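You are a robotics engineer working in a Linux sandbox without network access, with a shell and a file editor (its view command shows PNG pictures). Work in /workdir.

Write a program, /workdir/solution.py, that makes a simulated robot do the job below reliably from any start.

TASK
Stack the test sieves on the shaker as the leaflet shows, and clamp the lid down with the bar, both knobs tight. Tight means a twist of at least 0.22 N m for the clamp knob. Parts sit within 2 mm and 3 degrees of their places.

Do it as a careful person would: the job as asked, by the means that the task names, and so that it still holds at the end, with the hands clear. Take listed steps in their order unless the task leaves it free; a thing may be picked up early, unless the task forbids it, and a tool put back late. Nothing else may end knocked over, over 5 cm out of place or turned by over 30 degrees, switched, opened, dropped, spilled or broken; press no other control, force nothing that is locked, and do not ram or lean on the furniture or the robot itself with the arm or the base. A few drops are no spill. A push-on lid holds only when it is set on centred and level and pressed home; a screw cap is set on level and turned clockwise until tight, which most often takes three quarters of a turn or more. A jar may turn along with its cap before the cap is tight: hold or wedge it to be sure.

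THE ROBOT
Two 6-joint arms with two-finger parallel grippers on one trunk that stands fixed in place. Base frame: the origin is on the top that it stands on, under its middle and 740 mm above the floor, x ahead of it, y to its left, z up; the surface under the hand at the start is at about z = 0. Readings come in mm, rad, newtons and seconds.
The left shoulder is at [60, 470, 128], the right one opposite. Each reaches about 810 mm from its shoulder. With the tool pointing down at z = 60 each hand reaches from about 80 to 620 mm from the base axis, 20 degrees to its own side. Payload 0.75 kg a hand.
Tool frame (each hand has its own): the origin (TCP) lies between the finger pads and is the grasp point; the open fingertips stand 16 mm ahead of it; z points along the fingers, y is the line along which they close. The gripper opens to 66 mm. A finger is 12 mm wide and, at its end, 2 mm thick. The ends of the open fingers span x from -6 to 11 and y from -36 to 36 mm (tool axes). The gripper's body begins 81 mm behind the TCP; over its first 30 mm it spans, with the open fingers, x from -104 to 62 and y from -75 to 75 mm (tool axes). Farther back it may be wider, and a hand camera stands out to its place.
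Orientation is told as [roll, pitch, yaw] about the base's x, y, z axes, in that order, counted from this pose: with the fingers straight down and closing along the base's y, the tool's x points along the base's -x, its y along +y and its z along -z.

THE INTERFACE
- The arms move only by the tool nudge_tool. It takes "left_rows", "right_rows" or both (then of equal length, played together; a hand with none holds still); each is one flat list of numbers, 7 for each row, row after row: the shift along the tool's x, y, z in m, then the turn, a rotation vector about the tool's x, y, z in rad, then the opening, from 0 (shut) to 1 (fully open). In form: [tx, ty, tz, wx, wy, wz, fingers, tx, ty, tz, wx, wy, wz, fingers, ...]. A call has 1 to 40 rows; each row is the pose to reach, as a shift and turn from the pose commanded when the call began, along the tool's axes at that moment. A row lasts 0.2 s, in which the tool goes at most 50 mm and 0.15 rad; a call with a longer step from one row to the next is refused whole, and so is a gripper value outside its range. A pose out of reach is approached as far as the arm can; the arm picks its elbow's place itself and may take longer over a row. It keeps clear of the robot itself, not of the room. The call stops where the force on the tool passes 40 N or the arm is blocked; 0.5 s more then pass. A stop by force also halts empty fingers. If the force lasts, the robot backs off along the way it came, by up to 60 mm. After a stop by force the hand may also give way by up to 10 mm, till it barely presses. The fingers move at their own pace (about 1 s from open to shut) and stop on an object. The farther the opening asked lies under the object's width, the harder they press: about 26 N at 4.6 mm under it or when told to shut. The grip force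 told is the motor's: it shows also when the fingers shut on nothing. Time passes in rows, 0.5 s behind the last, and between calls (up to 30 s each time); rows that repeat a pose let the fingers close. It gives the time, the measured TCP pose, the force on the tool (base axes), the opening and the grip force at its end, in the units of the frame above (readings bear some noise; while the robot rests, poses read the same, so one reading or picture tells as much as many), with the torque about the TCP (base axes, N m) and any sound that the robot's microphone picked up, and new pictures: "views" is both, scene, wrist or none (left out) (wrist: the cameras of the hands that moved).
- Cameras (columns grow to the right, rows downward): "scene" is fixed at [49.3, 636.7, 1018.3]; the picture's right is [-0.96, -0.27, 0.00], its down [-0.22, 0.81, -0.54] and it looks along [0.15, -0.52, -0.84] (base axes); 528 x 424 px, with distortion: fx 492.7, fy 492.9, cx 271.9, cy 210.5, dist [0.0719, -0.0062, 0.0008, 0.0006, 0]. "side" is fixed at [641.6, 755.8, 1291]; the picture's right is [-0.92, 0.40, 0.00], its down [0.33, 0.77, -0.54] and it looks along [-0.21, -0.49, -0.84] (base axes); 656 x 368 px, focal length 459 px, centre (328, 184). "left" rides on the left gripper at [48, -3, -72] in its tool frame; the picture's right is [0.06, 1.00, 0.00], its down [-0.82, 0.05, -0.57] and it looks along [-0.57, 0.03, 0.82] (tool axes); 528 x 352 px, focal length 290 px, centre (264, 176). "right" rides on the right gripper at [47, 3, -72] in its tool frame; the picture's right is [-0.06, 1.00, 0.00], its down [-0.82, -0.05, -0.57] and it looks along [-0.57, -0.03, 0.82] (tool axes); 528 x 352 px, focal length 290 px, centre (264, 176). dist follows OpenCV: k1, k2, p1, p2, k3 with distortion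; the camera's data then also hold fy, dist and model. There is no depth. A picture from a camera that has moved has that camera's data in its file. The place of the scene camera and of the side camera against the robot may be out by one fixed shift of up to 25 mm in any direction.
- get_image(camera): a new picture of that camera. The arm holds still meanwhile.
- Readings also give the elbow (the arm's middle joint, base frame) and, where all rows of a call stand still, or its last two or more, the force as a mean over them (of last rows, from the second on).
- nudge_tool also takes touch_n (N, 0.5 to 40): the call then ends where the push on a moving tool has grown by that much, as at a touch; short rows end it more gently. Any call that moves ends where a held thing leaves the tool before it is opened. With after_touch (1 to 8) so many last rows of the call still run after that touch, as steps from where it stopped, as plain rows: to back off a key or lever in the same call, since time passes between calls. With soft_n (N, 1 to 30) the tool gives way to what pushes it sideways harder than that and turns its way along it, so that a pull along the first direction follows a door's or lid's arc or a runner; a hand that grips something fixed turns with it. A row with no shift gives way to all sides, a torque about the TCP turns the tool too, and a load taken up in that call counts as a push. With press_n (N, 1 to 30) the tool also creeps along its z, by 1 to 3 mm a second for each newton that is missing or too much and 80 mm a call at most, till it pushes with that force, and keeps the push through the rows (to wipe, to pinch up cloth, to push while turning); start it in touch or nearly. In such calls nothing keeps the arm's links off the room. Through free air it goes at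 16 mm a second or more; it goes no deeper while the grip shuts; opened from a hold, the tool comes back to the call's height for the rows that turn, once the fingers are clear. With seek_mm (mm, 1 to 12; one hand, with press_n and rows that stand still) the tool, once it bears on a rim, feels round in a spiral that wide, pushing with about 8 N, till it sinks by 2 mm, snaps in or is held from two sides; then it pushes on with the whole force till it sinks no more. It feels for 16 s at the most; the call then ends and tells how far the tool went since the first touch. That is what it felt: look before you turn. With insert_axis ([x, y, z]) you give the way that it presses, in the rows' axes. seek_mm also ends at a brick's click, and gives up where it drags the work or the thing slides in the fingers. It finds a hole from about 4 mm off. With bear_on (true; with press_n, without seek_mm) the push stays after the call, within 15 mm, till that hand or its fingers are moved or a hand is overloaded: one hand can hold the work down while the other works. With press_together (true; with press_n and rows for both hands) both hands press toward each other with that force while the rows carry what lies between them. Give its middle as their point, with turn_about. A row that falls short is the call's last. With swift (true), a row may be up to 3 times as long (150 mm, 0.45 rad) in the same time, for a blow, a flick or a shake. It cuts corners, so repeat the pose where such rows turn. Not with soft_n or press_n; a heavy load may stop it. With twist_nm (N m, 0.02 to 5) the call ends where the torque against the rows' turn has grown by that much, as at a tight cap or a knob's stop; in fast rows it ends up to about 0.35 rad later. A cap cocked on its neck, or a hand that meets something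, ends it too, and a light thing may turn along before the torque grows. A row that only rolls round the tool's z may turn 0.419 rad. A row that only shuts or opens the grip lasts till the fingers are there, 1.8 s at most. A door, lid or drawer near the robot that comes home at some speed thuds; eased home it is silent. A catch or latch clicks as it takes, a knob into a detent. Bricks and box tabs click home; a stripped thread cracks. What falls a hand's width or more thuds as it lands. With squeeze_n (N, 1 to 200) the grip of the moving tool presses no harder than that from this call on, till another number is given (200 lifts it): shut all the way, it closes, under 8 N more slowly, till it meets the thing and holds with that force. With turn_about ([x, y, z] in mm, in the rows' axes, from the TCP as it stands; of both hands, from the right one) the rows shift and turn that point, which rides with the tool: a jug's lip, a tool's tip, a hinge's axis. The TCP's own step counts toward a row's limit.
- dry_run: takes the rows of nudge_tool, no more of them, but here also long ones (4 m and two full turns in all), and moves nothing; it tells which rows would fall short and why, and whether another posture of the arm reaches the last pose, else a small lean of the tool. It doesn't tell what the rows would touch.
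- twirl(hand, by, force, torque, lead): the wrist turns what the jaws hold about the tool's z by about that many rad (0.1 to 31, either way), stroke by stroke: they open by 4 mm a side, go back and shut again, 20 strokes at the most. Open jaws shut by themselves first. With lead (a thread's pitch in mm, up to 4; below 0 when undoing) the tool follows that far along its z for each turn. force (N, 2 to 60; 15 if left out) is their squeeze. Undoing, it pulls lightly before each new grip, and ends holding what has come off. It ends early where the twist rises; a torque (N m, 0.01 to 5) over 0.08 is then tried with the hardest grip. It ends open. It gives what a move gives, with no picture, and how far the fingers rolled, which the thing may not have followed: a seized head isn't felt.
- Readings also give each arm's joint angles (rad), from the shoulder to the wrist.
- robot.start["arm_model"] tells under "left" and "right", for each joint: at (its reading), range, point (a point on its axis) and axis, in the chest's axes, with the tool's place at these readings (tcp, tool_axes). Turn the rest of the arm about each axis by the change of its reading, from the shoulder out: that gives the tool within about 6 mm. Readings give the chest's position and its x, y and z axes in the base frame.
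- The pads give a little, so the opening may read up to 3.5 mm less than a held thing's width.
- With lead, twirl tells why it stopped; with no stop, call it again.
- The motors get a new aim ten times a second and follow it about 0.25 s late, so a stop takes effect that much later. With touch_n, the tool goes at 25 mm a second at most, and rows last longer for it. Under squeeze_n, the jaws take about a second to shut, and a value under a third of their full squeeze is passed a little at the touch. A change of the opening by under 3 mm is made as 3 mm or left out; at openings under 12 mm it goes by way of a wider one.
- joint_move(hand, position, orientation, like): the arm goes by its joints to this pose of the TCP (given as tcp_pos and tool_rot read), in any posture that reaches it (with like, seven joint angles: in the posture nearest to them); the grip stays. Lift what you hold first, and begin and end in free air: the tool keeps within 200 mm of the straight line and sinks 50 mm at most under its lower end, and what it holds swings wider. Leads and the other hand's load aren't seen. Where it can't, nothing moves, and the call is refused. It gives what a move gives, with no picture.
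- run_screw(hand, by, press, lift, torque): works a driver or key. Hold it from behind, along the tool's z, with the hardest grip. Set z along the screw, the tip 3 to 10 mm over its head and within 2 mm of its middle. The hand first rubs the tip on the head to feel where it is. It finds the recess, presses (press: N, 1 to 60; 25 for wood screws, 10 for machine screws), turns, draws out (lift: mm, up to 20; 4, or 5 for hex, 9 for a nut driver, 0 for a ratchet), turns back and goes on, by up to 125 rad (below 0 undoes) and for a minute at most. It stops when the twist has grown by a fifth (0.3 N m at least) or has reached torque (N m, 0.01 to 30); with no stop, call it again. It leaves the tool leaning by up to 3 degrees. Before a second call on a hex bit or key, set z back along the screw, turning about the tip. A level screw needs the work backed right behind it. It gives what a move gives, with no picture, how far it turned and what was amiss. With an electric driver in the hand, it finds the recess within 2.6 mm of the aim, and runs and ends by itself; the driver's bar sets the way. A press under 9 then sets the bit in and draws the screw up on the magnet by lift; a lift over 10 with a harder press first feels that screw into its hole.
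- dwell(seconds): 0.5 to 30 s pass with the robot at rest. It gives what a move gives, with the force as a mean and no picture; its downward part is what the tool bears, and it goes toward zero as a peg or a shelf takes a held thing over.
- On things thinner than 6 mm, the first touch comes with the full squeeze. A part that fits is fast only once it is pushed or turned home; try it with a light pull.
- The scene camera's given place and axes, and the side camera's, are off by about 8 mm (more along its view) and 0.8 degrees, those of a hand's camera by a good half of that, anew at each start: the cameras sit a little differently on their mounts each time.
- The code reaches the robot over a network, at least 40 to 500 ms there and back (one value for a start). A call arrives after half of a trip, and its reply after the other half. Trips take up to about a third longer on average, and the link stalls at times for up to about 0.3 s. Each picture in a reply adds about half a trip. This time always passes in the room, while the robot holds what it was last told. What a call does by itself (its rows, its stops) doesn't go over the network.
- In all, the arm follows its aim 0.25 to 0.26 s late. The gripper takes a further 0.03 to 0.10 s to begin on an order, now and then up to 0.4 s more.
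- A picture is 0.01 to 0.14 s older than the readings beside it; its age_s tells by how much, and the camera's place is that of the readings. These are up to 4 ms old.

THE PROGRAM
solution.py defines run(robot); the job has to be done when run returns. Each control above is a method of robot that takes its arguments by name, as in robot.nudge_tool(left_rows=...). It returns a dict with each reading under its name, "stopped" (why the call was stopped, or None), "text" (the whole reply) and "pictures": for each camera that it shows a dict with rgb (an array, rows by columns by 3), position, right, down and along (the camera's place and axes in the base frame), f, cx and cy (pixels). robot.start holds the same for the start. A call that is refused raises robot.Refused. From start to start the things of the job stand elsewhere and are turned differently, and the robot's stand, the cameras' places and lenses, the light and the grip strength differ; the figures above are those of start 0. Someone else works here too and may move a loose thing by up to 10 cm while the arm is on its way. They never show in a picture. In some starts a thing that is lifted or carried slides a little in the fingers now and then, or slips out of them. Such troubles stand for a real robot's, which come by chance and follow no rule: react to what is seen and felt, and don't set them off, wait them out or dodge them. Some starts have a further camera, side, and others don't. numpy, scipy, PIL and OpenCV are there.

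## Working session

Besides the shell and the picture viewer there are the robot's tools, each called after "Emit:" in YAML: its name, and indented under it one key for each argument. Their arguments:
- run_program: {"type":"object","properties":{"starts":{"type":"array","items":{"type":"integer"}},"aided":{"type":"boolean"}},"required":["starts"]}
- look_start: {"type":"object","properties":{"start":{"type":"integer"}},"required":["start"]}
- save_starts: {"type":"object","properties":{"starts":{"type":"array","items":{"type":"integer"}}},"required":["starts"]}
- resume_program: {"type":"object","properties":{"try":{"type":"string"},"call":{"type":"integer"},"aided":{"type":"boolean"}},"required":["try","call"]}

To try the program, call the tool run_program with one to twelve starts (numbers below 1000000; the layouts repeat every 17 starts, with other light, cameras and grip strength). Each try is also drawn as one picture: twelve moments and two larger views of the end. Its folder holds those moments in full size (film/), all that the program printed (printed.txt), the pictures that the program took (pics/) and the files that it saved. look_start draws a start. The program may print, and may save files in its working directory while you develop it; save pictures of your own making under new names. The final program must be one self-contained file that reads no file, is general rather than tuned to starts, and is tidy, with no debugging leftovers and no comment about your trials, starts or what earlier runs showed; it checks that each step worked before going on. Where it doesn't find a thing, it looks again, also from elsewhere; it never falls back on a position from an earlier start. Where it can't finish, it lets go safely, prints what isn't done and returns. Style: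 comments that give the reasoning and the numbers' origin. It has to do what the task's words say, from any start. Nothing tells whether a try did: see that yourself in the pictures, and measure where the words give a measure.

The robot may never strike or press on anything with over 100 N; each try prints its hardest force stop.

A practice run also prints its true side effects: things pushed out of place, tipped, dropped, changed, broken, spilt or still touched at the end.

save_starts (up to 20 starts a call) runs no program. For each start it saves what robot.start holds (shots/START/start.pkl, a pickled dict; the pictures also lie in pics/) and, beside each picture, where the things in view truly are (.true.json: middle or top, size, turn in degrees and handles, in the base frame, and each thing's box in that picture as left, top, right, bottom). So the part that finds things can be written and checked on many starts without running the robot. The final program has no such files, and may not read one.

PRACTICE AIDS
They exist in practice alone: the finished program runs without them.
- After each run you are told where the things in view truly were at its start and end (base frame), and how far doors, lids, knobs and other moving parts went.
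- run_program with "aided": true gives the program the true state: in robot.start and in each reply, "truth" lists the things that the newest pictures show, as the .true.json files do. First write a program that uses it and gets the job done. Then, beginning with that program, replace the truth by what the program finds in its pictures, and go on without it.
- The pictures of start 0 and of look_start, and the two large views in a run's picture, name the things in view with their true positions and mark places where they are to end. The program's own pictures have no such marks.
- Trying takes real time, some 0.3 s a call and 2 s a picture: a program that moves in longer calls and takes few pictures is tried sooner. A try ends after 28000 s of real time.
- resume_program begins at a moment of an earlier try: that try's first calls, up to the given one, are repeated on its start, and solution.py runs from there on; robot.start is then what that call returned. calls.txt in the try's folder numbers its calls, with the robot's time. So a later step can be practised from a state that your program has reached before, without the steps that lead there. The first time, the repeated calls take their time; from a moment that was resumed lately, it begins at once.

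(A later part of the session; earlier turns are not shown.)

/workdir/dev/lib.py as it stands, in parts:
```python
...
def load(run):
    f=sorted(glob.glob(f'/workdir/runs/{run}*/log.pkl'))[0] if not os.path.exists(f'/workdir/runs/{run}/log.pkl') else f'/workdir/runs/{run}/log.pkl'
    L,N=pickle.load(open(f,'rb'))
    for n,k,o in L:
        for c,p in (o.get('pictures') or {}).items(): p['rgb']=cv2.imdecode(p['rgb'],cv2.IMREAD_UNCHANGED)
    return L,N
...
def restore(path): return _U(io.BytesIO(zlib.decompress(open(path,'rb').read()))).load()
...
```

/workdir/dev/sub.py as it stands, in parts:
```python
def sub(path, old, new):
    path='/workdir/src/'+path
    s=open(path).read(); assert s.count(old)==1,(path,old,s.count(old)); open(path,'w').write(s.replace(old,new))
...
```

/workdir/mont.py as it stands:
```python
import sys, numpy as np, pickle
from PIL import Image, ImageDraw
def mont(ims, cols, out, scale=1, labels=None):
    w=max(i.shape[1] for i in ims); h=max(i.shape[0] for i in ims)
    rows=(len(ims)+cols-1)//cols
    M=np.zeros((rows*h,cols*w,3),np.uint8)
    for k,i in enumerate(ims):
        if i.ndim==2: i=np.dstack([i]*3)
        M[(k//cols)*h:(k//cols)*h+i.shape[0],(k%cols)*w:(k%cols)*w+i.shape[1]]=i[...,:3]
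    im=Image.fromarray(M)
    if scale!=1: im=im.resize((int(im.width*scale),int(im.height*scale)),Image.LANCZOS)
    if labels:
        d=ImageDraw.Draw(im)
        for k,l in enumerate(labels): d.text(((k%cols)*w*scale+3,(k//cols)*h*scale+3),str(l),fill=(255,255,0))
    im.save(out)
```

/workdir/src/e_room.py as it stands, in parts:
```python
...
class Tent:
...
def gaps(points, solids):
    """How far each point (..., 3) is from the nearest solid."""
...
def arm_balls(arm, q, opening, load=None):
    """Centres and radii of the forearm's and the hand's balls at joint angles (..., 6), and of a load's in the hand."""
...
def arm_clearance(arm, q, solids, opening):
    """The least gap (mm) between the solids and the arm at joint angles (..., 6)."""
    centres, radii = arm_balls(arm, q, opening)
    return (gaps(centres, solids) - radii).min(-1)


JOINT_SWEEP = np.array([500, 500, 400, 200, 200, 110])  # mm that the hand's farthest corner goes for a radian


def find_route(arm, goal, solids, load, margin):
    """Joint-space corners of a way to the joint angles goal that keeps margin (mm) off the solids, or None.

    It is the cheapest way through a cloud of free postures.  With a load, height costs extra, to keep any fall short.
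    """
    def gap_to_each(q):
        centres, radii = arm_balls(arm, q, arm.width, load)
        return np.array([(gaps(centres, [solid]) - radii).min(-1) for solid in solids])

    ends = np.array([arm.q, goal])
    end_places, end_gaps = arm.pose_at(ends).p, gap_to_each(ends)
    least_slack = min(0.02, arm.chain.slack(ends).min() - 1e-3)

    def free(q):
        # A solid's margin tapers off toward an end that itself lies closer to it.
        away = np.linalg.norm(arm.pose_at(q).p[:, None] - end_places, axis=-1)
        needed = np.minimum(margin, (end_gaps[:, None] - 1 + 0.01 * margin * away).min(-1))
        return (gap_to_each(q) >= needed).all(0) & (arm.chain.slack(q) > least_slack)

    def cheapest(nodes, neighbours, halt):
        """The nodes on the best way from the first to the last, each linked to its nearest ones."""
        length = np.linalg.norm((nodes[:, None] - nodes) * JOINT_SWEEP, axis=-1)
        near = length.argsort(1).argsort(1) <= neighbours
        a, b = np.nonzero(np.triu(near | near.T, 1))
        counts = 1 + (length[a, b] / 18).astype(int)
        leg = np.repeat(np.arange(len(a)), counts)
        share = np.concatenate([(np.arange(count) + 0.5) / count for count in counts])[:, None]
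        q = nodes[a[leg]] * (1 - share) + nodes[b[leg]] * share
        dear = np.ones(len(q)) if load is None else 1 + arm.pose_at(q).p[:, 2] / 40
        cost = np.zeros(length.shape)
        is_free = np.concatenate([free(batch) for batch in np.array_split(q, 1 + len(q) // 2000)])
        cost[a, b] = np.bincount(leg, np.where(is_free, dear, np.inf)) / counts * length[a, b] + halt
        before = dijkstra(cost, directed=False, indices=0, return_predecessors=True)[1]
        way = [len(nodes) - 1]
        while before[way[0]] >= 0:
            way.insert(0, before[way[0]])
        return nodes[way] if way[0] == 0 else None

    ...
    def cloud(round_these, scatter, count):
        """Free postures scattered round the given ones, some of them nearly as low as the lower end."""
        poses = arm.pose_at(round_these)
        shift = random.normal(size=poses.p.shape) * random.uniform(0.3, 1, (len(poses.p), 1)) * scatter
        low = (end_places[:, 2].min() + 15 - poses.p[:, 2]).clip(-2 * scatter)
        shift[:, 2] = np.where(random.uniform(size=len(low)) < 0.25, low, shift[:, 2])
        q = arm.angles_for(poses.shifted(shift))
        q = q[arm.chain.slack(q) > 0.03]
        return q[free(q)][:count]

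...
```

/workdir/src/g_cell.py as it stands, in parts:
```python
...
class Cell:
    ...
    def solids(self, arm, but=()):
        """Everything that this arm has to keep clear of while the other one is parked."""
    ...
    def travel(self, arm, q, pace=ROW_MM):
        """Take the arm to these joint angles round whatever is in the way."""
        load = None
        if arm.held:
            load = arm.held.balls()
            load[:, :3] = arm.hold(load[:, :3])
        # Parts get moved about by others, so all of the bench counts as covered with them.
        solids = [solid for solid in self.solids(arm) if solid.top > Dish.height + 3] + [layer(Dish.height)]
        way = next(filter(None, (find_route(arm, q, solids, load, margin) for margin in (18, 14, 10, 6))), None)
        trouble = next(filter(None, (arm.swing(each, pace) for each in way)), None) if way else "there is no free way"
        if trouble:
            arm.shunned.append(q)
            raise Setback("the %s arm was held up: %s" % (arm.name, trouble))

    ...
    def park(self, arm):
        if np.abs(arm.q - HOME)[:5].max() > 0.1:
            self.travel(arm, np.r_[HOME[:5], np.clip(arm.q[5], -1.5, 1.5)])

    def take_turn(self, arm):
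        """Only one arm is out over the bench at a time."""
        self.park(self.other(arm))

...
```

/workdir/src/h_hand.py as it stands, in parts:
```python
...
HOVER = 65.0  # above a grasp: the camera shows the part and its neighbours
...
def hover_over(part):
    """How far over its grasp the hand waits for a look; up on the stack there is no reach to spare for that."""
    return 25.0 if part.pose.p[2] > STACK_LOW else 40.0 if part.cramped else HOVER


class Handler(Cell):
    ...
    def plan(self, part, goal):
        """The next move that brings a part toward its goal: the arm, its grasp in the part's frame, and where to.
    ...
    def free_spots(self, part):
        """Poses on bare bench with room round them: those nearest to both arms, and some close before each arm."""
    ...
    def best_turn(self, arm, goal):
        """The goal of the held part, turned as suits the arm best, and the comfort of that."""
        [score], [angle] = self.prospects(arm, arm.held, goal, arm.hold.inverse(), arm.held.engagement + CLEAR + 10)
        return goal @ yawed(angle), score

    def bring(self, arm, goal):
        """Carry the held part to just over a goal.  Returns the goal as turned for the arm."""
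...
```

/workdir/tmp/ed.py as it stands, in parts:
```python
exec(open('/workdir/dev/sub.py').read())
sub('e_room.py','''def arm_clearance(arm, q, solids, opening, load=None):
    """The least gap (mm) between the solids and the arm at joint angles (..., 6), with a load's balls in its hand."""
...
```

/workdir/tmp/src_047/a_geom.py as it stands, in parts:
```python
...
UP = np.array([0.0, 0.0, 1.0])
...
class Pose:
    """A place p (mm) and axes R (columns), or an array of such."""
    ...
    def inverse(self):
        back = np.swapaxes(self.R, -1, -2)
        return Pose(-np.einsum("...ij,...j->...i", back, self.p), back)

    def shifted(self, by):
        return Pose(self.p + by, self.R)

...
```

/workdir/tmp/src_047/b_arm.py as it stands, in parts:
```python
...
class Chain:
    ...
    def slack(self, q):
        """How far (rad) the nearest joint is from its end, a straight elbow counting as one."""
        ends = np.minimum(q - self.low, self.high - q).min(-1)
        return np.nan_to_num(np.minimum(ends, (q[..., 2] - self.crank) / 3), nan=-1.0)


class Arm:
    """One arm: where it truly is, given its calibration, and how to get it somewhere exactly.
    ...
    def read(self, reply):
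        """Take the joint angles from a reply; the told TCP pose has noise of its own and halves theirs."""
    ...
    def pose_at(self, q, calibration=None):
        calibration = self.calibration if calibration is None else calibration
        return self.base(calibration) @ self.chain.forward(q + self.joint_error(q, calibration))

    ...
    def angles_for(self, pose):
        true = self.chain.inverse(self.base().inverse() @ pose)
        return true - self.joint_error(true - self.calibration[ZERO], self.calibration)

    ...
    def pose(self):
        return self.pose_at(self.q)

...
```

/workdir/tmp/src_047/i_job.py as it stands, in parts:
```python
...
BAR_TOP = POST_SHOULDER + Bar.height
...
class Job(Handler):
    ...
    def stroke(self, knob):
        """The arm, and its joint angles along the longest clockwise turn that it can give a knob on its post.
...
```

```bash
cd /workdir && cat src/c_view.py
```

```text
# ---------------------------------------------------------------- pictures

# What an edge is known by: any step; a darker inside; a darker or less green one, which no
# shadow has; or the inside's paint.
ANY, DARK, BLACK, COLOUR = range(4)
BENCH_GREEN = np.array([135.0, 150.0, 132.0])  # the bench's colour where the shaker's plate looks grey
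# Corners of one finger in tool axes, y counted from its pad outward; carved from pictures by the other hand.
FINGER_HULL = np.array([[x, y, z] for z, ends, thick in ((16, (-3.5, 8), (0, 2)), (-25, (-15, 17), (1.5, 17)),
                                                    (-50, (-25, 25), (4, 25))) for x in ends for y in thick])


def sample(image, uv):
    """Bilinear values of an image at pixel places (rows, columns, 2)."""
    uv = uv.astype(np.float32)
    return cv2.remap(image, uv[..., 0], uv[..., 1], cv2.INTER_LINEAR, borderMode=cv2.BORDER_REPLICATE)


def disc(size):
    return cv2.getStructuringElement(cv2.MORPH_ELLIPSE, (size, size))


def ramp(value, zero, one):
    return np.clip((value - zero) / (one - zero), 0, 1)


class Tones:
    """How much (0 to 1) each pixel of a colour-balanced picture looks like bare bench, black, or metal and paper."""

    def __init__(self, image):
        self.chroma = self.chroma_of(image)
        self.saturation, value = np.abs(self.chroma), image.mean(2) / BENCH_GREEN.mean()
        self.dark = ramp(value, 0.62, 0.42) * ramp(self.saturation, 0.45, 0.3)
        # Grey lies 0.13 from the bench's faint green, which takes a little smoothing to tell from grain.
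        smooth = cv2.GaussianBlur(image, (0, 0), 1.0)
        off_green = np.abs(self.chroma_of(smooth) - self.chroma_of(BENCH_GREEN))
        # However deep a shadow, the bench in it keeps 13 % more green than blue; the black parts have less than blue.
        self.green = ramp((smooth[..., 1] + 5) / (smooth[..., 2] + 5), 0.96, 1.1)
        # Black plastic that mirrors a lamp turns grey, up to two thirds as light as the bench.
        self.black = np.maximum(self.dark, ramp(value, 0.85, 0.68) * ramp(self.saturation, 0.2, 0.1) * (1 - self.green))
        self.bare = ramp(off_green, 0.1, 0.06) * ramp(value, 0.4, 0.55) * ramp(value, 1.45, 1.3)
        self.pale = (1 - self.bare) * ramp(value, 0.48, 0.68) * ramp(self.saturation, 0.35, 0.25)

    @staticmethod
    def chroma_of(rgb):
        """Hue as the angle and saturation as the size of a complex number; the 15 calms black pixels."""
        r, g, b = np.moveaxis(rgb, -1, 0)
        return (r - g + 0.577j * (r + g - 2 * b)) / ((r + g + b) / 3 + 15)

    def hued(self, hue, saturation):
        """How much each pixel looks like paint of this hue (degrees) and saturation, even if blurred or shaded."""
        off = np.abs(np.angle(self.chroma * np.exp(-1j * np.radians(hue)), deg=True))
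        # Strong paints keep their hue within 3 degrees; weak ones are pulled about by what they blur into.
        slack = 9 / saturation ** 1.5
        strong = ramp(self.saturation, 0.38 * saturation, 0.7 * saturation)
        return (ramp(off, 1.3 * slack, 0.7 * slack) * strong).astype(np.float32)


class View:
    """A picture from a hand's camera, placed by that arm's present calibration."""

    def __init__(self, arm, picture):
        self.arm, self.q, self.width = arm, arm.q.copy(), arm.width
        self.image = cv2.GaussianBlur(np.asarray(picture["rgb"], np.float32), (0, 0), 0.7)
        self.f = picture["f"]
        self.centre = np.array([picture["cx"], picture["cy"]]) - 0.5  # pixel centres lie on whole numbers
        self.free, self.overheads = self.beside_fingers(), {}

    @property
    def camera(self):
        return self.arm.pose_at(self.q) @ self.arm.camera_in_hand()

    def pixels(self, points, camera=None):
        camera = camera or self.camera
        local = (points - camera.p) @ camera.R
        return np.where(local[..., 2:] > 5, local[..., :2] / np.maximum(local[..., 2:], 5) * self.f + self.centre, -1e4)

    def rays(self, uv):
        return unit(np.concatenate([(uv - self.centre) / self.f, np.ones(uv.shape[:-1] + (1,))], -1) @ self.camera.R.T)

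    def on_plane(self, uv, height):
        eye, rays = self.camera.p, self.rays(uv)
        return eye + rays * ((height - eye[2]) / np.minimum(rays[..., 2], -1e-3))[..., None]

    def beside_fingers(self):
        """1 where the picture shows the room and not the fingers."""
        free = np.ones(self.image.shape[:2], np.uint8)
        free[[0, 1, -2, -1]] = free[:, [0, 1, -2, -1]] = 0
        for side in (-1, 1):
            corners = self.pixels((FINGER_HULL + [0, self.width / 2, 0]) * [1, side, 1], self.arm.camera_in_hand())
            cv2.fillConvexPoly(free, cv2.convexHull(np.int32(corners[corners[:, 0] > -1e4])), 0)
        # Until the camera's seat is calibrated, the outline may be some 4 mm off.
        return cv2.erode(free, np.ones((9, 9) if len(self.arm.sightings) > 3 else (25, 25), np.uint8))

    @cached_property
    def tones(self):
        return Tones(self.image * (BENCH_GREEN / self.arm.bench_colour).astype(np.float32))

    def overhead(self, level):
        if level not in self.overheads:
            self.overheads[level] = Overhead(self, level)
        return self.overheads[level]

    def sees(self, uv):
        at = np.clip(np.rint(uv).astype(int), 0, np.array(self.free.shape[::-1]) - 1)
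        return self.free[at[..., 1], at[..., 0]] > 0

    def mean_at(self, tone, points, unseen=0.0):
        """The mean of a tone over those of the points that the picture shows, if it shows a third of them."""
        uv = self.pixels(points)
        seen = self.sees(uv)
        return float(sample(tone, uv[None])[0, seen].mean()) if seen.mean() > 0.33 else unseen

    def edges_near(self, uv, normals, cues, reach, likeness):
        """Along each normal, the offset (pixels) and strength of the best edge of the wanted sort."""
        offsets = np.arange(-reach - 2, reach + 2.01, 0.5)
        line = uv[:, None] + offsets[:, None] * normals[:, None]
        across = (normals[:, ::-1] * [-1, 1])[:, None]
        profile = sum(sample(self.image, line + k * across) for k in (-1, 0, 1)) / 3
        step = profile[:, 4:-2] - profile[:, 2:-4]
        strength = np.linalg.norm(step, axis=2)
        darker = (cues == DARK) | (cues == BLACK)
        strength[darker] = step[darker].sum(2) / np.sqrt(3)
        black = cues == BLACK
        if black.any():
            green, at, out = sample(self.tones.green, line[black]), line[black, 3:-3], normals[black, None]
            strength[black] *= 1 - 0.95 * sample(self.tones.green, at - 3 * out)
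            # Against a deep shadow, only the colour changes.
            strength[black] += 12 * (green[:, 6:] - green[:, :-6]).clip(0) * sample(self.tones.dark, at + 1.5 * out)
        if likeness is not None:
            like = sample(likeness, line)
            strength[cues == COLOUR] *= np.clip(1.5 * (like[:, :-6] - like[:, 6:]), 0, 1)[cues == COLOUR]
        offsets = offsets[3:-3]
        mid = strength[:, 1:-1]
        peaks = mid * (mid >= strength[:, :-2]) * (mid >= strength[:, 2:])
        # The root keeps a strong edge farther off from outbidding a fair one close by.
        best = (np.sqrt(np.maximum(peaks, 0)) * np.exp(-0.5 * (offsets[1:-1] / reach) ** 2)).argmax(1)
        rows = np.arange(len(uv))
        a, b, c = (strength[rows, best + k] for k in range(3))
        vertex = np.clip(0.25 * (a - c) / np.minimum(a - 2 * b + c, -1e-6), -0.25, 0.25)  # of a parabola through them
        return offsets[best + 1] + vertex, peaks[rows, best]


class Edges:
    """Points on a thing's edges in its own frame: place, direction, the way out of the thing, and cue."""

    def __init__(self, *runs):
        runs = [run for run in runs if len(run[0])]
        self.points, self.along, self.out = (
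            np.vstack([np.broadcast_to(np.asarray(run[k], float), run[0].shape) for run in runs]) for k in range(3))
        self.cues = np.concatenate([np.full(len(run[0]), run[3]) for run in runs])
        self.first_run = len(runs[0][0])


class Fit:
    """A shape's pose as found in a picture, and how well the picture bears it out."""

    def __init__(self, pose, information, matched, visible, total, score):
        self.pose, self.information, self.matched, self.score = pose, information, matched, score
        self.share, self.in_view = matched / max(visible, 1), visible / total


def best_of(fits):
    return max(fits, key=lambda fit: fit.score)


def fit_shape(view, shape, guess, spread, reaches=(6, 4, 3, 2), likeness=None, start=None):
    """Move a shape from its guessed pose until its edges lie on the picture's.

    shape(eye) gives the Edges seen from a place in the shape's frame; spread is the guess's
    uncertainty (3 shifts, 3 turns, or a covariance); each pass looks for edges within the next of reaches (pixels).
    """
    camera, pose = view.camera, start or guess
    prior = np.linalg.inv(np.diag(np.square(spread)) if np.ndim(spread) == 1 else spread)
    for reach in reaches:
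        edges = shape(pose.inverse()(camera.p[None])[0])
        points = pose(edges.points)
        uv = view.pixels(points, camera)
        normals = unit(view.pixels(points + 0.1 * edges.along @ pose.R.T, camera) - uv)[:, ::-1] * [1, -1]
        outward = view.pixels(points + 0.1 * edges.out @ pose.R.T, camera) - uv
        normals *= np.where((normals * outward).sum(1) < 0, -1, 1)[:, None]
        seen = view.sees(uv)
        if seen.sum() < 8:
            return Fit(guess, np.zeros((6, 6)), 0, 0, 1, 0.0)
        uv, normals, own = uv[seen], normals[seen], edges.points[seen]
        offset, strength = view.edges_near(uv, normals, edges.cues[seen], reach, likeness)
        found = uv + offset[:, None] * normals
        trust = np.clip((strength - 2.5) / 6, 0, 1)  # steps under 2.5 grey levels are the camera's grain
        for _ in range(4):
            points = pose(own)
            local = (points - camera.p) @ camera.R
            miss = ((local[:, :2] / local[:, 2:] * view.f + view.centre - found) * normals).sum(1)
            slope = np.c_[normals, -(normals * local[:, :2]).sum(1) / local[:, 2]] * view.f / local[:, 2:] @ camera.R.T
            jacobian = np.c_[slope, np.cross(points - pose.p, slope)]
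            # Cauchy weights.  Neighbouring points err alike, so each counts as 1 px, not its true 0.3.
            weight = trust / (1 + (miss / (0.25 * reach)) ** 2)
            information = jacobian.T @ (jacobian * weight[:, None])
            pose = pose.moved(-np.linalg.solve(information + prior,
                                               jacobian.T @ (weight * miss) + prior @ pose.minus(guess)))
    score = (trust * np.exp(-0.5 * (miss / 0.6) ** 2)).sum()
    return Fit(pose, information, int(((np.abs(miss) < 1) & (trust > 0.3)).sum()), len(miss), len(seen), score)


def circle(radius, height, count=72, centre=(0, 0)):
    """Points, tangents and outward directions round a level circle."""
    angle = np.linspace(0, 2 * np.pi, count, endpoint=False) + 0.02
    out = np.c_[np.cos(angle), np.sin(angle), np.zeros(count)]
    return out * radius + [*centre, height], np.cross(UP, out), out


def drum_outline(eye, radius, low, high, cue, count=72, centre=(0, 0)):
    """The outline of an upright drum: its foot where the wall faces the eye, its top elsewhere."""
    points, along, out = circle(radius, high, count, centre)
    points[out @ (eye - [*centre, 0]) > radius, 2] = low
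    return points, along, out, cue


def bore_outline(eye, radius, low, high, cue, count=72):
    """The outline of the floor seen down an upright bore."""
    points, along, out = circle(radius, high, count)
    points[out @ eye < radius, 2] = low
    # Keep what is seen through both ends of the bore.
    keep = np.ones(count, bool)
    for height in (low, high):
        through = eye + (points - eye) * ((height - eye[2]) / (points[:, 2] - eye[2]))[:, None]
        keep &= np.hypot(through[:, 0], through[:, 1]) < radius + 0.05
    return points[keep], along[keep], -out[keep], cue
```

```bash
cd /workdir && cat > tmp/t_route2.py <<'EOF'
exec(open('dev/lib.py').read())
import collections
by=pickle.load(open('tmp/by.pkl','rb'))
lays=[int(x) for x in sys.argv[1:]]
stats=collections.Counter(); cur=['']
def say(*a):
    if 'route' in str(a[0]):
        if a[2] is False or a[1]<18: print('      ',cur[0],*a)
        stats[(a[1],a[2] is not False)]+=1
def fake_swing(self,q,pace=0): self.q=q
Arm.swing=fake_swing
for lay in lays:
    c=restore(by[lay]); T=time.time(); worst=0
    try:
      for k,p in enumerate(c.parts):
        goal=Pose([0,0,42+20*k]) if k<8 else Pose([0,0,208]) if k==8 else Pose([0,78*(1 if k==9 else -1),228])
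        if k>8: p=max([x for x in c.knobs if not x.placed],key=lambda x:x.pose.p[1]*goal.p[1])
        for leg in range(4):
            t0=time.time(); arm,g,t=c.plan(p,goal); cur[0]='%d %s %s'%(lay,p.name,arm.name)
            c.take_turn(arm); arm.width=p.opening; hover=min(hover_over(p), HOVER * (1 + 0.65 * g.R[2, 0])); c.travel(arm,arm.angles_for((p.pose@g).shifted(hover*UP)))
            arm.q=arm.angles_for((p.pose@g).shifted(45*UP)); arm.held,arm.hold,p.pose,arm.width=p,g.inverse(),None,p.thickness
            if t is None: t=max(c.free_spots(p),key=lambda spot: min(c.best_turn(arm, spot)[1], 5) - np.linalg.norm(spot.p - arm.pose.p) / 200)
            cur[0]+=' carry'
            at=c.bring(arm,t); arm.held=None; p.pose=at; arm.q=arm.angles_for((at@g).shifted(28*UP)); arm.width=p.opening
            worst=max(worst,time.time()-t0)
            if t is goal: p.placed=True; break
        if k>8:
            p.pose=Pose([*p.pose.p[:2],BAR_TOP]); arm,path=c.stroke(p); cur[0]='%d screw %s'%(lay,arm.name); c.take_turn(arm); arm.width=p.opening
            middle=arm.pose_at(path[len(path)//2]); c.travel(arm,arm.angles_for(middle.shifted(25*UP))); arm.q=arm.angles_for(arm.pose_at(path[1]).shifted(25*UP))
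      for p in c.knobs:
            arm,path=c.stroke(p); cur[0]='%d rescrew %s'%(lay,arm.name); c.take_turn(arm); arm.width=p.opening
            middle=arm.pose_at(path[len(path)//2]); c.travel(arm,arm.angles_for(middle.shifted(25*UP))); arm.q=arm.angles_for(arm.pose_at(path[1]).shifted(25*UP))
      cur[0]='park'
      for a in c.arms: c.park(a)
    except Failure as e: print('FAIL',cur[0],e)
    print('layout',lay,'%.0fs worst %.1f'%(time.time()-T,worst),dict(stats),flush=True)
EOF
(OMP_NUM_THREADS=1 timeout 570 python tmp/t_route2.py 0 1 2 3 4 5 6 7 8 > tmp/o1.txt 2>&1 &
OMP_NUM_THREADS=1 timeout 570 python tmp/t_route2.py 9 10 11 12 13 14 15 16 > tmp/o2.txt 2>&1; wait); cat tmp/o1.txt tmp/o2.txt | cut -c1-220
```

```text
layout 0 7s worst 0.7 {(18, True): 22}
       1 blue sieve left    route 18 False
       1 blue sieve left    route 14 [[30, 25, 140], [35, 23, 155], [-27, -440, 326]]
layout 1 11s worst 1.6 {(18, True): 47, (18, False): 1, (14, True): 1}
layout 2 14s worst 2.3 {(18, True): 74, (18, False): 1, (14, True): 1}
layout 3 17s worst 2.5 {(18, True): 103, (18, False): 1, (14, True): 1}
layout 4 10s worst 1.3 {(18, True): 126, (18, False): 1, (14, True): 1}
layout 5 11s worst 1.9 {(18, True): 152, (18, False): 1, (14, True): 1}
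       6 yellow sieve right carry    route 18 False
       6 yellow sieve right carry    route 14 False
       6 yellow sieve right carry    route 10 [[-21, -496, 76], [-84, -153, 91], [-107, -84, 126], [-87, 17, 133], [-39, 1, 131]]
       6 blue sieve left    route 18 False
       6 blue sieve left    route 14 [[-39, 1, 140], [-79, 17, 147], [-29, -73, 270], [-25, -589, 328]]
layout 6 16s worst 2.4 {(18, True): 178, (18, False): 3, (14, True): 2, (14, False): 1, (10, True): 1}
       7 yellow sieve right carry    route 18 False
       7 yellow sieve right carry    route 14 False
       7 yellow sieve right carry    route 10 [[-193, -317, 74], [-152, -157, 75], [-133, -52, 89], [-102, -34, 158], [-39, 1, 131]]
layout 7 15s worst 2.5 {(18, True): 204, (18, False): 4, (14, True): 2, (14, False): 2, (10, True): 2}
layout 8 10s worst 1.1 {(18, True): 224, (18, False): 4, (14, True): 2, (14, False): 2, (10, True): 2}
layout 9 13s worst 1.9 {(18, True): 29}
       10 yellow sieve right carry    route 18 False
       10 yellow sieve right carry    route 14 [[-224, -261, 74], [-138, -68, 89], [-127, -46, 156], [-39, 1, 131]]
       10 blue sieve left    route 18 False
       10 blue sieve left    route 14 [[-39, 1, 140], [-79, 17, 147], [-31, -89, 285], [-27, -592, 327]]
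layout 10 18s worst 2.3 {(18, True): 55, (18, False): 2, (14, True): 2}
       11 yellow sieve right carry    route 18 False
       11 yellow sieve right carry    route 14 False
       11 yellow sieve right carry    route 10 False
       11 yellow sieve right carry    route 6 [[-72, -377, 74], [-75, -176, 84], [-107, -127, 127], [-93, -87, 173], [-84, -21, 144], [-39, -6, 131]]
       11 red sieve right carry    route 18 False
       11 red sieve right carry    route 14 [[-38, -239, 74], [-64, -177, 89], [-94, -76, 195], [-39, -6, 171]]
layout 11 13s worst 2.5 {(18, True): 75, (18, False): 4, (14, True): 3, (14, False): 1, (10, False): 1, (6, True): 1}
layout 12 14s worst 2.0 {(18, True): 101, (18, False): 4, (14, True): 3, (14, False): 1, (10, False): 1, (6, True): 1}
layout 13 11s worst 1.9 {(18, True): 129, (18, False): 4, (14, True): 3, (14, False): 1, (10, False): 1, (6, True): 1}
       14 purple sieve left carry    route 18 False
       14 purple sieve left carry    route 14 [[-121, 108, 75], [-91, 151, 78], [-51, 170, 74], [107, 91, 90], [109, 64, 103], [72, 0, 117], [29, -26, 111]]
layout 14 15s worst 1.9 {(18, True): 158, (18, False): 5, (14, True): 4, (14, False): 1, (10, False): 1, (6, True): 1}
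layout 15 14s worst 1.9 {(18, True): 186, (18, False): 5, (14, True): 4, (14, False): 1, (10, False): 1, (6, True): 1}
layout 16 15s worst 2.4 {(18, True): 213, (18, False): 5, (14, True): 4, (14, False): 1, (10, False): 1, (6, True): 1}
```

```bash
cd /workdir && cat > tmp/t_route3.py <<'EOF'
src=open('tmp/t_route2.py').read()
src=src.replace("for lay in lays:","""
_fr=find_route
def find_route(arm,goal,solids,load,margin):
    way=_fr(arm,goal,solids,load,margin)
    if way is not None and margin<14:
        W=np.array([arm.q]+way); q=np.vstack([np.linspace(a,b,8,endpoint=False) for a,b in zip(W,W[1:])]+[W[-1:]])
        cen,r=arm_balls(arm,q,arm.width,load)
        G=np.array([(gaps(cen,[s])-r) for s in solids])
        for i in range(len(q)):
            g=G[:,i].min(-1); ks=np.argsort(g)[:3]
            print(i,arm.pose_at(q[i]).p.round(),np.degrees(q[i]).round(),[(round(float(g[k]),1),type(solids[k]).__name__,np.round(getattr(solids[k],'place',[0,0])[:2]).tolist(),solids[k].top.__round__(),int(G[k,i].argmin())) for k in ks])
    return way
for lay in lays:""")
exec(src)
EOF
OMP_NUM_THREADS=1 python tmp/t_route3.py 11 | cut -c1-260
```

```text
       11 yellow sieve right carry    route 18 False
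       11 yellow sieve right carry    route 14 False
       11 yellow sieve right carry    route 10 False
       11 yellow sieve right carry    route 6 [[-72, -377, 74], [-75, -176, 84], [-107, -127, 127], [-93, -87, 173], [-84, -21, 144], [-39, -6, 131]]
0 [ -72. -377.   74.] [ 43.  -4. 128.  19.  67.  49.] [(16.5, 'Prism', [0.0, 0.0], 27, 49), (133.1, 'Prism', [-216.0, -588.0], 160, 30), (186.1, 'Prism', [0.0, 0.0], 42, 48)]
1 [ -64. -354.   76.] [ 46.  -1. 124.  18.  66.  57.] [(16.6, 'Prism', [0.0, 0.0], 27, 50), (150.9, 'Prism', [-216.0, -588.0], 160, 30), (163.9, 'Prism', [0.0, 0.0], 42, 49)]
2 [ -59. -331.   78.] [ 49.   2. 120.  18.  65.  64.] [(16.9, 'Prism', [0.0, 0.0], 27, 50), (140.6, 'Prism', [0.0, 0.0], 42, 49), (169.4, 'Prism', [-216.0, -588.0], 160, 30)]
3 [ -56. -306.   79.] [ 51.   4. 116.  17.  65.  72.] [(17.4, 'Prism', [0.0, 0.0], 27, 50), (116.9, 'Prism', [0.0, 0.0], 42, 49), (149.3, 'Prism', [0.0, -78.0], 228, 48)]
4 [ -55. -281.   80.] [ 54.   7. 113.  17.  64.  80.] [(18.0, 'Prism', [0.0, 0.0], 27, 50), (92.9, 'Prism', [0.0, 0.0], 42, 49), (124.9, 'Prism', [0.0, -78.0], 228, 49)]
5 [ -56. -255.   82.] [ 57.   9. 109.  16.  63.  87.] [(18.8, 'Prism', [0.0, 0.0], 27, 50), (69.0, 'Prism', [0.0, 0.0], 42, 49), (100.4, 'Prism', [0.0, -78.0], 228, 49)]
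6 [ -60. -229.   82.] [ 60.  12. 105.  15.  63.  95.] [(19.6, 'Prism', [0.0, 0.0], 27, 50), (45.7, 'Prism', [0.0, 0.0], 42, 49), (77.0, 'Prism', [0.0, -78.0], 228, 49)]
7 [ -67. -202.   83.] [ 63.  14. 101.  15.  62. 102.] [(20.6, 'Prism', [0.0, 0.0], 27, 50), (24.3, 'Prism', [0.0, 0.0], 42, 49), (55.8, 'Prism', [0.0, -78.0], 228, 49)]
8 [ -75. -176.   84.] [ 66.  17.  97.  14.  62. 110.] [(8.4, 'Prism', [0.0, 0.0], 42, 50), (21.5, 'Prism', [0.0, 0.0], 27, 51), (38.3, 'Prism', [0.0, -78.0], 228, 48)]
9 [ -78. -170.   89.] [ 66.  17.  95.  14.  63. 111.] [(12.0, 'Prism', [0.0, 0.0], 42, 50), (26.8, 'Prism', [0.0, 0.0], 27, 51), (34.2, 'Prism', [0.0, -78.0], 228, 48)]
10 [ -82. -163.   94.] [ 67.  18.  93.  14.  64. 112.] [(17.2, 'Prism', [0.0, 0.0], 42, 50), (31.2, 'Prism', [0.0, -78.0], 228, 48), (32.1, 'Prism', [0.0, 0.0], 27, 51)]
11 [ -86. -156.  100.] [ 68.  18.  91.  14.  65. 113.] [(22.6, 'Prism', [0.0, 0.0], 42, 50), (29.4, 'Prism', [0.0, -78.0], 228, 48), (37.5, 'Prism', [0.0, 0.0], 27, 51)]
12 [ -89. -150.  105.] [ 69.  19.  90.  14.  66. 114.] [(28.1, 'Prism', [0.0, 0.0], 42, 50), (28.4, 'Prism', [0.0, -78.0], 228, 33), (42.9, 'Prism', [0.0, 0.0], 27, 51)]
13 [ -93. -144.  111.] [ 69.  19.  88.  13.  67. 116.] [(27.7, 'Prism', [0.0, -78.0], 228, 33), (33.9, 'Prism', [0.0, 0.0], 42, 50), (48.4, 'Prism', [0.0, 0.0], 27, 51)]
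14 [ -98. -138.  116.] [ 70.  19.  86.  13.  68. 117.] [(26.0, 'Prism', [0.0, -78.0], 228, 29), (39.9, 'Prism', [0.0, 0.0], 42, 50), (51.0, 'Prism', [0.0, 0.0], 89, 49)]
15 [-102. -132.  121.] [ 71.  20.  84.  13.  69. 118.] [(25.1, 'Prism', [0.0, -78.0], 228, 29), (46.0, 'Prism', [0.0, 0.0], 42, 49), (49.8, 'Prism', [0.0, 0.0], 89, 48)]
16 [-107. -127.  127.] [ 72.  20.  82.  13.  71. 119.] [(25.6, 'Prism', [0.0, -78.0], 228, 29), (49.5, 'Prism', [0.0, 0.0], 89, 48), (51.5, 'Prism', [0.0, 0.0], 42, 49)]
17 [-105. -121.  133.] [ 72.  21.  80.  13.  72. 121.] [(21.7, 'Prism', [0.0, -78.0], 228, 29), (46.7, 'Prism', [0.0, 0.0], 89, 48), (57.4, 'Prism', [0.0, 0.0], 42, 49)]
18 [-103. -116.  138.] [ 72.  22.  78.  12.  73. 123.] [(18.1, 'Prism', [0.0, -78.0], 228, 29), (45.0, 'Prism', [0.0, 0.0], 89, 49), (57.3, 'Prism', [0.0, 0.0], 69, 49)]
19 [-101. -111.  144.] [ 72.  22.  76.  12.  73. 124.] [(14.9, 'Prism', [0.0, -78.0], 228, 29), (44.0, 'Prism', [0.0, 0.0], 89, 49), (58.2, 'Prism', [0.0, 0.0], 69, 49)]
20 [ -99. -105.  150.] [ 72.  23.  74.  12.  74. 126.] [(13.0, 'Prism', [0.0, -78.0], 228, 29), (44.3, 'Prism', [0.0, 0.0], 89, 49), (60.0, 'Prism', [0.0, 0.0], 69, 49)]
21 [ -98. -101.  156.] [ 72.  23.  72.  12.  75. 128.] [(13.0, 'Prism', [0.0, -78.0], 228, 29), (45.7, 'Prism', [0.0, 0.0], 89, 49), (62.7, 'Prism', [0.0, 0.0], 69, 49)]
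22 [-96. -96. 161.] [ 72.  24.  70.  11.  76. 130.] [(14.6, 'Prism', [0.0, -78.0], 228, 29), (48.2, 'Prism', [0.0, 0.0], 89, 49), (66.2, 'Prism', [0.0, 0.0], 69, 49)]
23 [-94. -92. 167.] [ 72.  25.  68.  11.  77. 132.] [(16.5, 'Prism', [0.0, -78.0], 228, 47), (51.5, 'Prism', [0.0, 0.0], 89, 49), (70.2, 'Prism', [0.0, 0.0], 69, 49)]
24 [-93. -87. 173.] [ 72.  25.  66.  11.  78. 134.] [(15.1, 'Prism', [0.0, -78.0], 228, 47), (55.6, 'Prism', [0.0, 0.0], 89, 49), (74.8, 'Prism', [0.0, 0.0], 69, 49)]
25 [-91. -79. 170.] [ 73.  27.  64.  11.  78. 136.] [(15.3, 'Prism', [0.0, -78.0], 228, 47), (50.9, 'Prism', [0.0, 0.0], 89, 49), (70.5, 'Prism', [0.0, 0.0], 69, 49)]
26 [-90. -70. 166.] [ 73.  28.  62.  10.  77. 139.] [(15.0, 'Prism', [0.0, -78.0], 228, 29), (46.7, 'Prism', [0.0, 0.0], 89, 49), (66.6, 'Prism', [0.0, 0.0], 69, 49)]
27 [-89. -62. 163.] [ 73.  30.  61.  10.  77. 141.] [(12.9, 'Prism', [0.0, -78.0], 228, 29), (43.0, 'Prism', [0.0, 0.0], 89, 49), (63.0, 'Prism', [0.0, 0.0], 69, 49)]
28 [-87. -53. 159.] [ 73.  31.  59.   9.  76. 144.] [(11.7, 'Prism', [0.0, -78.0], 228, 29), (39.5, 'Prism', [0.0, 0.0], 89, 50), (59.1, 'Prism', [0.0, 0.0], 69, 50)]
29 [-86. -45. 156.] [ 74.  33.  57.   9.  76. 146.] [(11.6, 'Prism', [0.0, -78.0], 228, 29), (35.5, 'Prism', [0.0, 0.0], 89, 50), (55.3, 'Prism', [0.0, 0.0], 69, 50)]
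30 [-85. -37. 152.] [ 74.  34.  55.   9.  75. 149.] [(12.7, 'Prism', [0.0, -78.0], 228, 29), (31.7, 'Prism', [0.0, 0.0], 89, 50), (51.6, 'Prism', [0.0, 0.0], 69, 50)]
31 [-85. -29. 148.] [ 74.  36.  53.   8.  75. 152.] [(15.0, 'Prism', [0.0, -78.0], 228, 29), (28.0, 'Prism', [0.0, 0.0], 89, 50), (47.9, 'Prism', [0.0, 0.0], 69, 50)]
32 [-84. -21. 144.] [ 74.  37.  52.   8.  74. 154.] [(18.1, 'Prism', [0.0, -78.0], 228, 29), (24.3, 'Prism', [0.0, 0.0], 89, 50), (44.2, 'Prism', [0.0, 0.0], 69, 50)]
33 [-78. -19. 142.] [ 74.  38.  51.   8.  74. 155.] [(15.7, 'Prism', [0.0, -78.0], 228, 29), (22.5, 'Prism', [0.0, 0.0], 89, 50), (42.5, 'Prism', [0.0, 0.0], 69, 50)]
34 [-73. -17. 141.] [ 73.  38.  51.   8.  73. 157.] [(14.0, 'Prism', [0.0, -78.0], 228, 29), (21.0, 'Prism', [0.0, 0.0], 89, 50), (41.0, 'Prism', [0.0, 0.0], 69, 50)]
35 [-67. -15. 139.] [ 73.  39.  50.   8.  73. 158.] [(12.9, 'Prism', [0.0, -78.0], 228, 29), (19.4, 'Prism', [0.0, 0.0], 89, 51), (38.8, 'Prism', [0.0, 78.0], 228, 50)]
36 [-62. -13. 138.] [ 72.  39.  50.   8.  72. 159.] [(12.4, 'Prism', [0.0, -78.0], 228, 29), (17.7, 'Prism', [0.0, 0.0], 89, 51), (36.0, 'Prism', [0.0, 78.0], 228, 50)]
37 [-56. -11. 136.] [ 72.  40.  49.   8.  72. 160.] [(11.7, 'Prism', [0.0, -78.0], 228, 28), (16.3, 'Prism', [0.0, 0.0], 89, 51), (34.0, 'Prism', [0.0, 78.0], 228, 50)]
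38 [-50.  -9. 134.] [ 71.  40.  49.   8.  71. 162.] [(10.1, 'Prism', [0.0, -78.0], 228, 28), (14.9, 'Prism', [0.0, 0.0], 89, 51), (32.8, 'Prism', [0.0, 78.0], 228, 50)]
39 [-44.  -7. 133.] [ 71.  41.  49.   8.  71. 163.] [(9.2, 'Prism', [0.0, -78.0], 228, 28), (13.4, 'Prism', [0.0, 0.0], 89, 51), (32.2, 'Prism', [0.0, 78.0], 228, 51)]
40 [-39.  -6. 131.] [ 71.  41.  48.   8.  70. 164.] [(8.3, 'Prism', [0.0, -78.0], 228, 39), (12.0, 'Prism', [0.0, 0.0], 89, 50), (30.2, 'Prism', [0.0, 78.0], 228, 51)]
       11 red sieve right carry    route 18 False
       11 red sieve right carry    route 14 [[-38, -239, 74], [-64, -177, 89], [-94, -76, 195], [-39, -6, 171]]
layout 11 13s worst 2.4 {(18, True): 20, (18, False): 2, (14, False): 1, (10, False): 1, (6, True): 1, (14, True): 1}
```

```bash
cd /workdir && cp -r src tmp/src_052 && cat > tmp/t_route4.py <<'EOF'
src=open('tmp/t_route2.py').read()
src=src.replace("for lay in lays:","""
_fr=find_route; REC=[]
def find_route(arm,goal,solids,load,margin):
    way=_fr(arm,goal,solids,load,margin)
    if way is not None:
        W=np.array([arm.q]+way); q=np.vstack([np.linspace(a,b,25,endpoint=False) for a,b in zip(W,W[1:])]+[W[-1:]])
        cen,r=arm_balls(arm,q,arm.width,load); g=(gaps(cen,solids[:-1])-r).min(-1); P=arm.pose_at(q).p
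        away=np.minimum(np.linalg.norm(P-P[0],axis=1),np.linalg.norm(P-P[-1],axis=1))
        REC.append((g[away>50].min(initial=99),g.min()-min(g[0],g[-1]),len(way),np.linalg.norm(np.diff(P,axis=0),axis=1).sum(),P[:,2].max()-max(P[0,2],P[-1,2]) if load is not None else 0))
    return way
for lay in lays:""")
exec(src)
R=np.array(REC); print('least far gaps',np.sort(R[:,0])[:14]); print('dips',np.sort(R[:,1][R[:,0]<17])[:8]); print('corners',R[:,2].mean(),'len',R[:,3].mean(),'over',np.sort(R[:,4])[-6:])
EOF
run2(){ (OMP_NUM_THREADS=1 python tmp/t_route4.py 0 1 2 3 4 5 6 7 8 > tmp/o1.txt 2>&1 &
OMP_NUM_THREADS=1 python tmp/t_route4.py 9 10 11 12 13 14 15 16 > tmp/o2.txt 2>&1; wait); tail -n 4 tmp/o1.txt tmp/o2.txt | cut -c1-220; }
run2
python - <<'EOF'
exec(open('/workdir/dev/sub.py').read())
sub('e_room.py','''    def free(q):
        # A solid's margin tapers off toward an end that itself lies closer to it.
        away = np.linalg.norm(arm.pose_at(q).p[:, None] - end_places, axis=-1)
        needed = np.minimum(margin, (end_gaps[:, None] - 1 + 0.01 * margin * away).min(-1))
        return (gap_to_each(q) >= needed).all(0) & (arm.chain.slack(q) > least_slack)
''','''    def toll(q):
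        """What a mm of way costs at each posture; without end where it isn't free."""
        gap, places = gap_to_each(q), arm.pose_at(q).p
        # A solid's margin tapers off toward an end that itself lies closer to it.
        away = np.linalg.norm(places[:, None] - end_places, axis=-1)
        needed = np.minimum(margin, (end_gaps[:, None] - 1 + 0.01 * margin * away).min(-1))
        free = (gap >= needed).all(0) & (arm.chain.slack(q) > least_slack)
        dear = (1 + (MARGINS[0] - gap.min(0)).clip(0) ** 2 / 16) * (1 if load is None else 1 + places[:, 2] / 40)
        return np.where(free, dear, np.inf)
''')
sub('e_room.py','''        dear = np.ones(len(q)) if load is None else 1 + arm.pose_at(q).p[:, 2] / 40
        cost = np.zeros(length.shape)
        is_free = np.concatenate([free(batch) for batch in np.array_split(q, 1 + len(q) // 2000)])
        cost[a, b] = np.bincount(leg, np.where(is_free, dear, np.inf)) / counts * length[a, b] + halt
''','''        tolls = np.concatenate([toll(batch) for batch in np.array_split(q, 1 + len(q) // 2000)])
        cost = np.zeros(length.shape)
        cost[a, b] = np.bincount(leg, tolls) / counts * length[a, b] + halt
''')
sub('e_room.py','return q[free(q)][:count]','return q[np.isfinite(toll(q))][:count]')
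sub('e_room.py','''farthest corner goes for a radian
''','''farthest corner goes for a radian
MARGINS = (18, 16, 14, 12, 10, 6)  # mm, tried in turn; the first covers how far a fast hand strays from its way
''')
sub('e_room.py','''    It is the cheapest way through a cloud of free postures.  With a load, height costs extra, to keep any fall short.
''','''    It is the cheapest way through a cloud of free postures.  Passing close by costs extra; with a load so does
    height, to keep any fall short.
''')
sub('g_cell.py','for margin in (18, 14, 10, 6))','for margin in MARGINS)')
EOF
run2
```

```text
==> tmp/o1.txt <==
layout 8 10s worst 1.0 {(18, True): 224, (18, False): 4, (14, True): 2, (14, False): 2, (10, True): 2}
least far gaps [11.79 13.77 17.23 17.32 17.34 17.52 17.56 17.65 17.75 17.8  17.81 17.85 17.86 17.86]
dips [-0.17  0.  ]
corners 2.301829268292683 len 402.59734163110153 over [ 73.94  76.91  95.2  108.48 115.23 123.98]

==> tmp/o2.txt <==
layout 16 15s worst 2.3 {(18, True): 213, (18, False): 5, (14, True): 4, (14, False): 1, (10, False): 1, (6, True): 1}
least far gaps [ 8.37 14.08 14.23 17.58 17.6  17.75 17.76 17.78 17.83 17.88 17.9  17.93 18.09 18.1 ]
dips [0. 0. 0.]
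corners 2.3168316831683167 len 392.01943628745573 over [ 60.6   62.05  77.73 101.05 109.28 139.47]
==> tmp/o1.txt <==
layout 8 10s worst 1.1 {(18, True): 224, (18, False): 4, (16, True): 1, (16, False): 3, (14, False): 2, (12, True): 2, (14, True): 1}
least far gaps [17.23 17.32 17.34 17.52 17.56 17.62 17.69 17.75 17.8  17.85 17.86 17.92 17.95 17.95]
dips []
corners 2.3292682926829267 len 402.9940085218967 over [ 73.94  76.91  95.2  108.48 115.23 123.98]

==> tmp/o2.txt <==
layout 16 15s worst 2.4 {(18, True): 213, (18, False): 5, (16, False): 3, (14, True): 2, (14, False): 1, (12, False): 1, (10, False): 1, (6, True): 1, (16, True): 2}
least far gaps [11.43 16.12 16.91 17.6  17.76 17.78 17.83 17.9  17.93 17.99 18.03 18.04 18.09 18.09]
dips [0. 0. 0.]
corners 2.3993399339933994 len 395.8433621063481 over [ 82.29  87.24 101.05 109.28 139.47 180.29]
```

```bash
cd /workdir && grep -v "share.*iv" runs/051_start80/say.txt | sed -n '/\[448\]/,/\[47[0-9]\]/p' | cut -c1-200 | head -30; cat > tmp/r6.py <<'EOF'
exec(open('/workdir/dev/lib.py').read())
def say(*a):
    if 'route' in str(a[0]): print(*a)
L,N=load('051_start80'); c=restore('runs/051_start80/ckpt_448.z'); a=c.arms[0]
a.read(L[460][2]); q0=a.q.copy()
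print(a.pose.p, a.width, [ (p.name,p.pose and p.pose.p.round()) for p in c.parts[-3:]])
way=[]
def fake_swing(self,q,pace=0): way.append(q)
Arm.swing=fake_swing
c.park(a)
W=np.array([q0]+way); q=np.vstack([np.linspace(x,y,10,endpoint=False) for x,y in zip(W,W[1:])]+[W[-1:]])
S=c.solids(a,but=c.knobs)
print(np.c_[a.pose_at(q).p,arm_clearance(a,q,S,a.width)].round())
EOF
python tmp/r6.py
```

```text
[448] checkpoint screw the left knob down 448
[448] PLAN knob 12.13 20.39 left tilt 10 to [-125.    0.    0.]
[449]    route 18 [[-1, 79, 280], [-3, 184, 224], [-23, 167, 86]]
[452]   pick knob [-2.3   0.31  1.53 -0.03 -0.1   0.  ] [-24.86 165.69  -0.69]
[454]    at [-0.94  0.28  1.22 -0.12 -0.14 -0.04]
[455]   pick knob [ 0.05  0.16  0.53  0.    0.04 -0.  ] [-24.81 165.85  -0.17]
[456]    at [-0.3  -0.26  1.61 -0.07 -0.05  0.16]
[457]    width 34.9 30.7
[459]   hold  [52. 52.] w 34.9 [-0.2   0.04 -0.23  0.01  0.   -0.  ] share 0.88
[459]   bring 9.13 [1.2  0.62 1.34 0.15 1.33 0.5 ]
[459]    route 18 [[-24, 167, 70], [-90, 132, 79], [-166, 34, 56], [-124, -1, 41]]
[461]    !! nudge_tool stopped in row 21 (left hand): the force on the tool passed its limit at 41 N (the readings are from after the stop); the commanded pose is now the measured one []
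[461] SETBACK the left arm was held up: stopped in row 21 (left hand): the force on the tool passed its limit at 41 N (the readings are from after the stop); the commanded pose is now the measured one
[461]   bring 10.12 [1.18 0.35 1.82 0.27 0.96 1.6 ]
[461]    route 18 [[-154, 47, 60], [-149, 51, 41]]
[468]     over [-0.15 -0.46  8.81 -0.06  0.03  0.05]
[469]     down [-0.32  0.52 -1.83 -0.13 -0.06 -0.17]
[472]   inspect knob [-0.15  0.18 -0.25  0.41 -0.4   0.  ] share 1.0 scores 88.35 87.9
[-90.65 131.61  79.7 ] 34.9 [('bar', array([  0.,   0., 208.])), ('knob', array([  0.,  78., 220.])), ('knob', array([-23., 165.,  -2.]))]
[[-91. 132.  80.  27.]
 [-60. 154. 104.  36.]
 [-34. 181. 129.  35.]
 [-12. 212. 154.  63.]
 [  5. 246. 179. 101.]
 [ 15. 282. 205. 142.]
 [ 19. 319. 230. 184.]
 [ 17. 356. 255. 226.]
 [  8. 391. 280. 223.]
 [ -6. 424. 304. 220.]
 [-27. 453. 327. 218.]]
```

```bash
cd /workdir && cat > tmp/r6.py <<'EOF'
exec(open('/workdir/dev/lib.py').read())
def say(*a):
    if 'route' in str(a[0]): print(*a)
L,N=load('051_start80'); c=restore('runs/051_start80/ckpt_448.z'); a=c.arms[0]
k=c.knobs[1]; a.read(L[457][2]); a.held=k; a.hold=a.pose.inverse()@k.pose; k.pose=None
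a.read(L[458][2]); q0=a.q.copy()
way=[]
def fake_swing(self,q,pace=0): way.append(q)
Arm.swing=fake_swing
c.travel(a,np.array([1.2,0.62,1.34,0.15,1.33,0.5])) if 0 else c.bring(a,Pose([-125,0,0]))
W=np.array([q0]+way); q=np.vstack([np.linspace(x,y,8,endpoint=False) for x,y in zip(W,W[1:])]+[W[-1:]])
S=c.solids(a,but=c.knobs)
print(np.c_[a.pose_at(q).p,arm_clearance(a,q,S,a.width)].round().astype(int).tolist())
EOF
python tmp/r6.py
```

```text
   route 18 [[-24, 167, 70], [-116, 126, 87], [-182, 63, 72], [-134, -3, 81], [-122, 0, 43]]
[[-24, 167, 70, 36], [-35, 160, 72, 35], [-47, 154, 74, 34], [-58, 148, 76, 32], [-69, 143, 79, 31], [-81, 138, 81, 29], [-93, 133, 83, 29], [-105, 129, 85, 33], [-116, 126, 87, 40], [-123, 117, 86, 42], [-131, 108, 84, 48], [-138, 100, 83, 50], [-146, 91, 81, 32], [-155, 84, 79, 29], [-164, 76, 77, 22], [-173, 69, 74, 23], [-182, 63, 72, 35], [-176, 53, 74, 30], [-170, 44, 75, 25], [-164, 35, 77, 22], [-158, 27, 78, 20], [-152, 19, 79, 19], [-146, 11, 80, 19], [-140, 4, 80, 20], [-134, -3, 81, 21], [-132, -3, 76, 20], [-131, -3, 71, 19], [-129, -2, 67, 18], [-128, -2, 62, 16], [-126, -1, 57, 15], [-125, -1, 53, 14], [-123, 0, 48, 12], [-122, 0, 43, 11]]
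```

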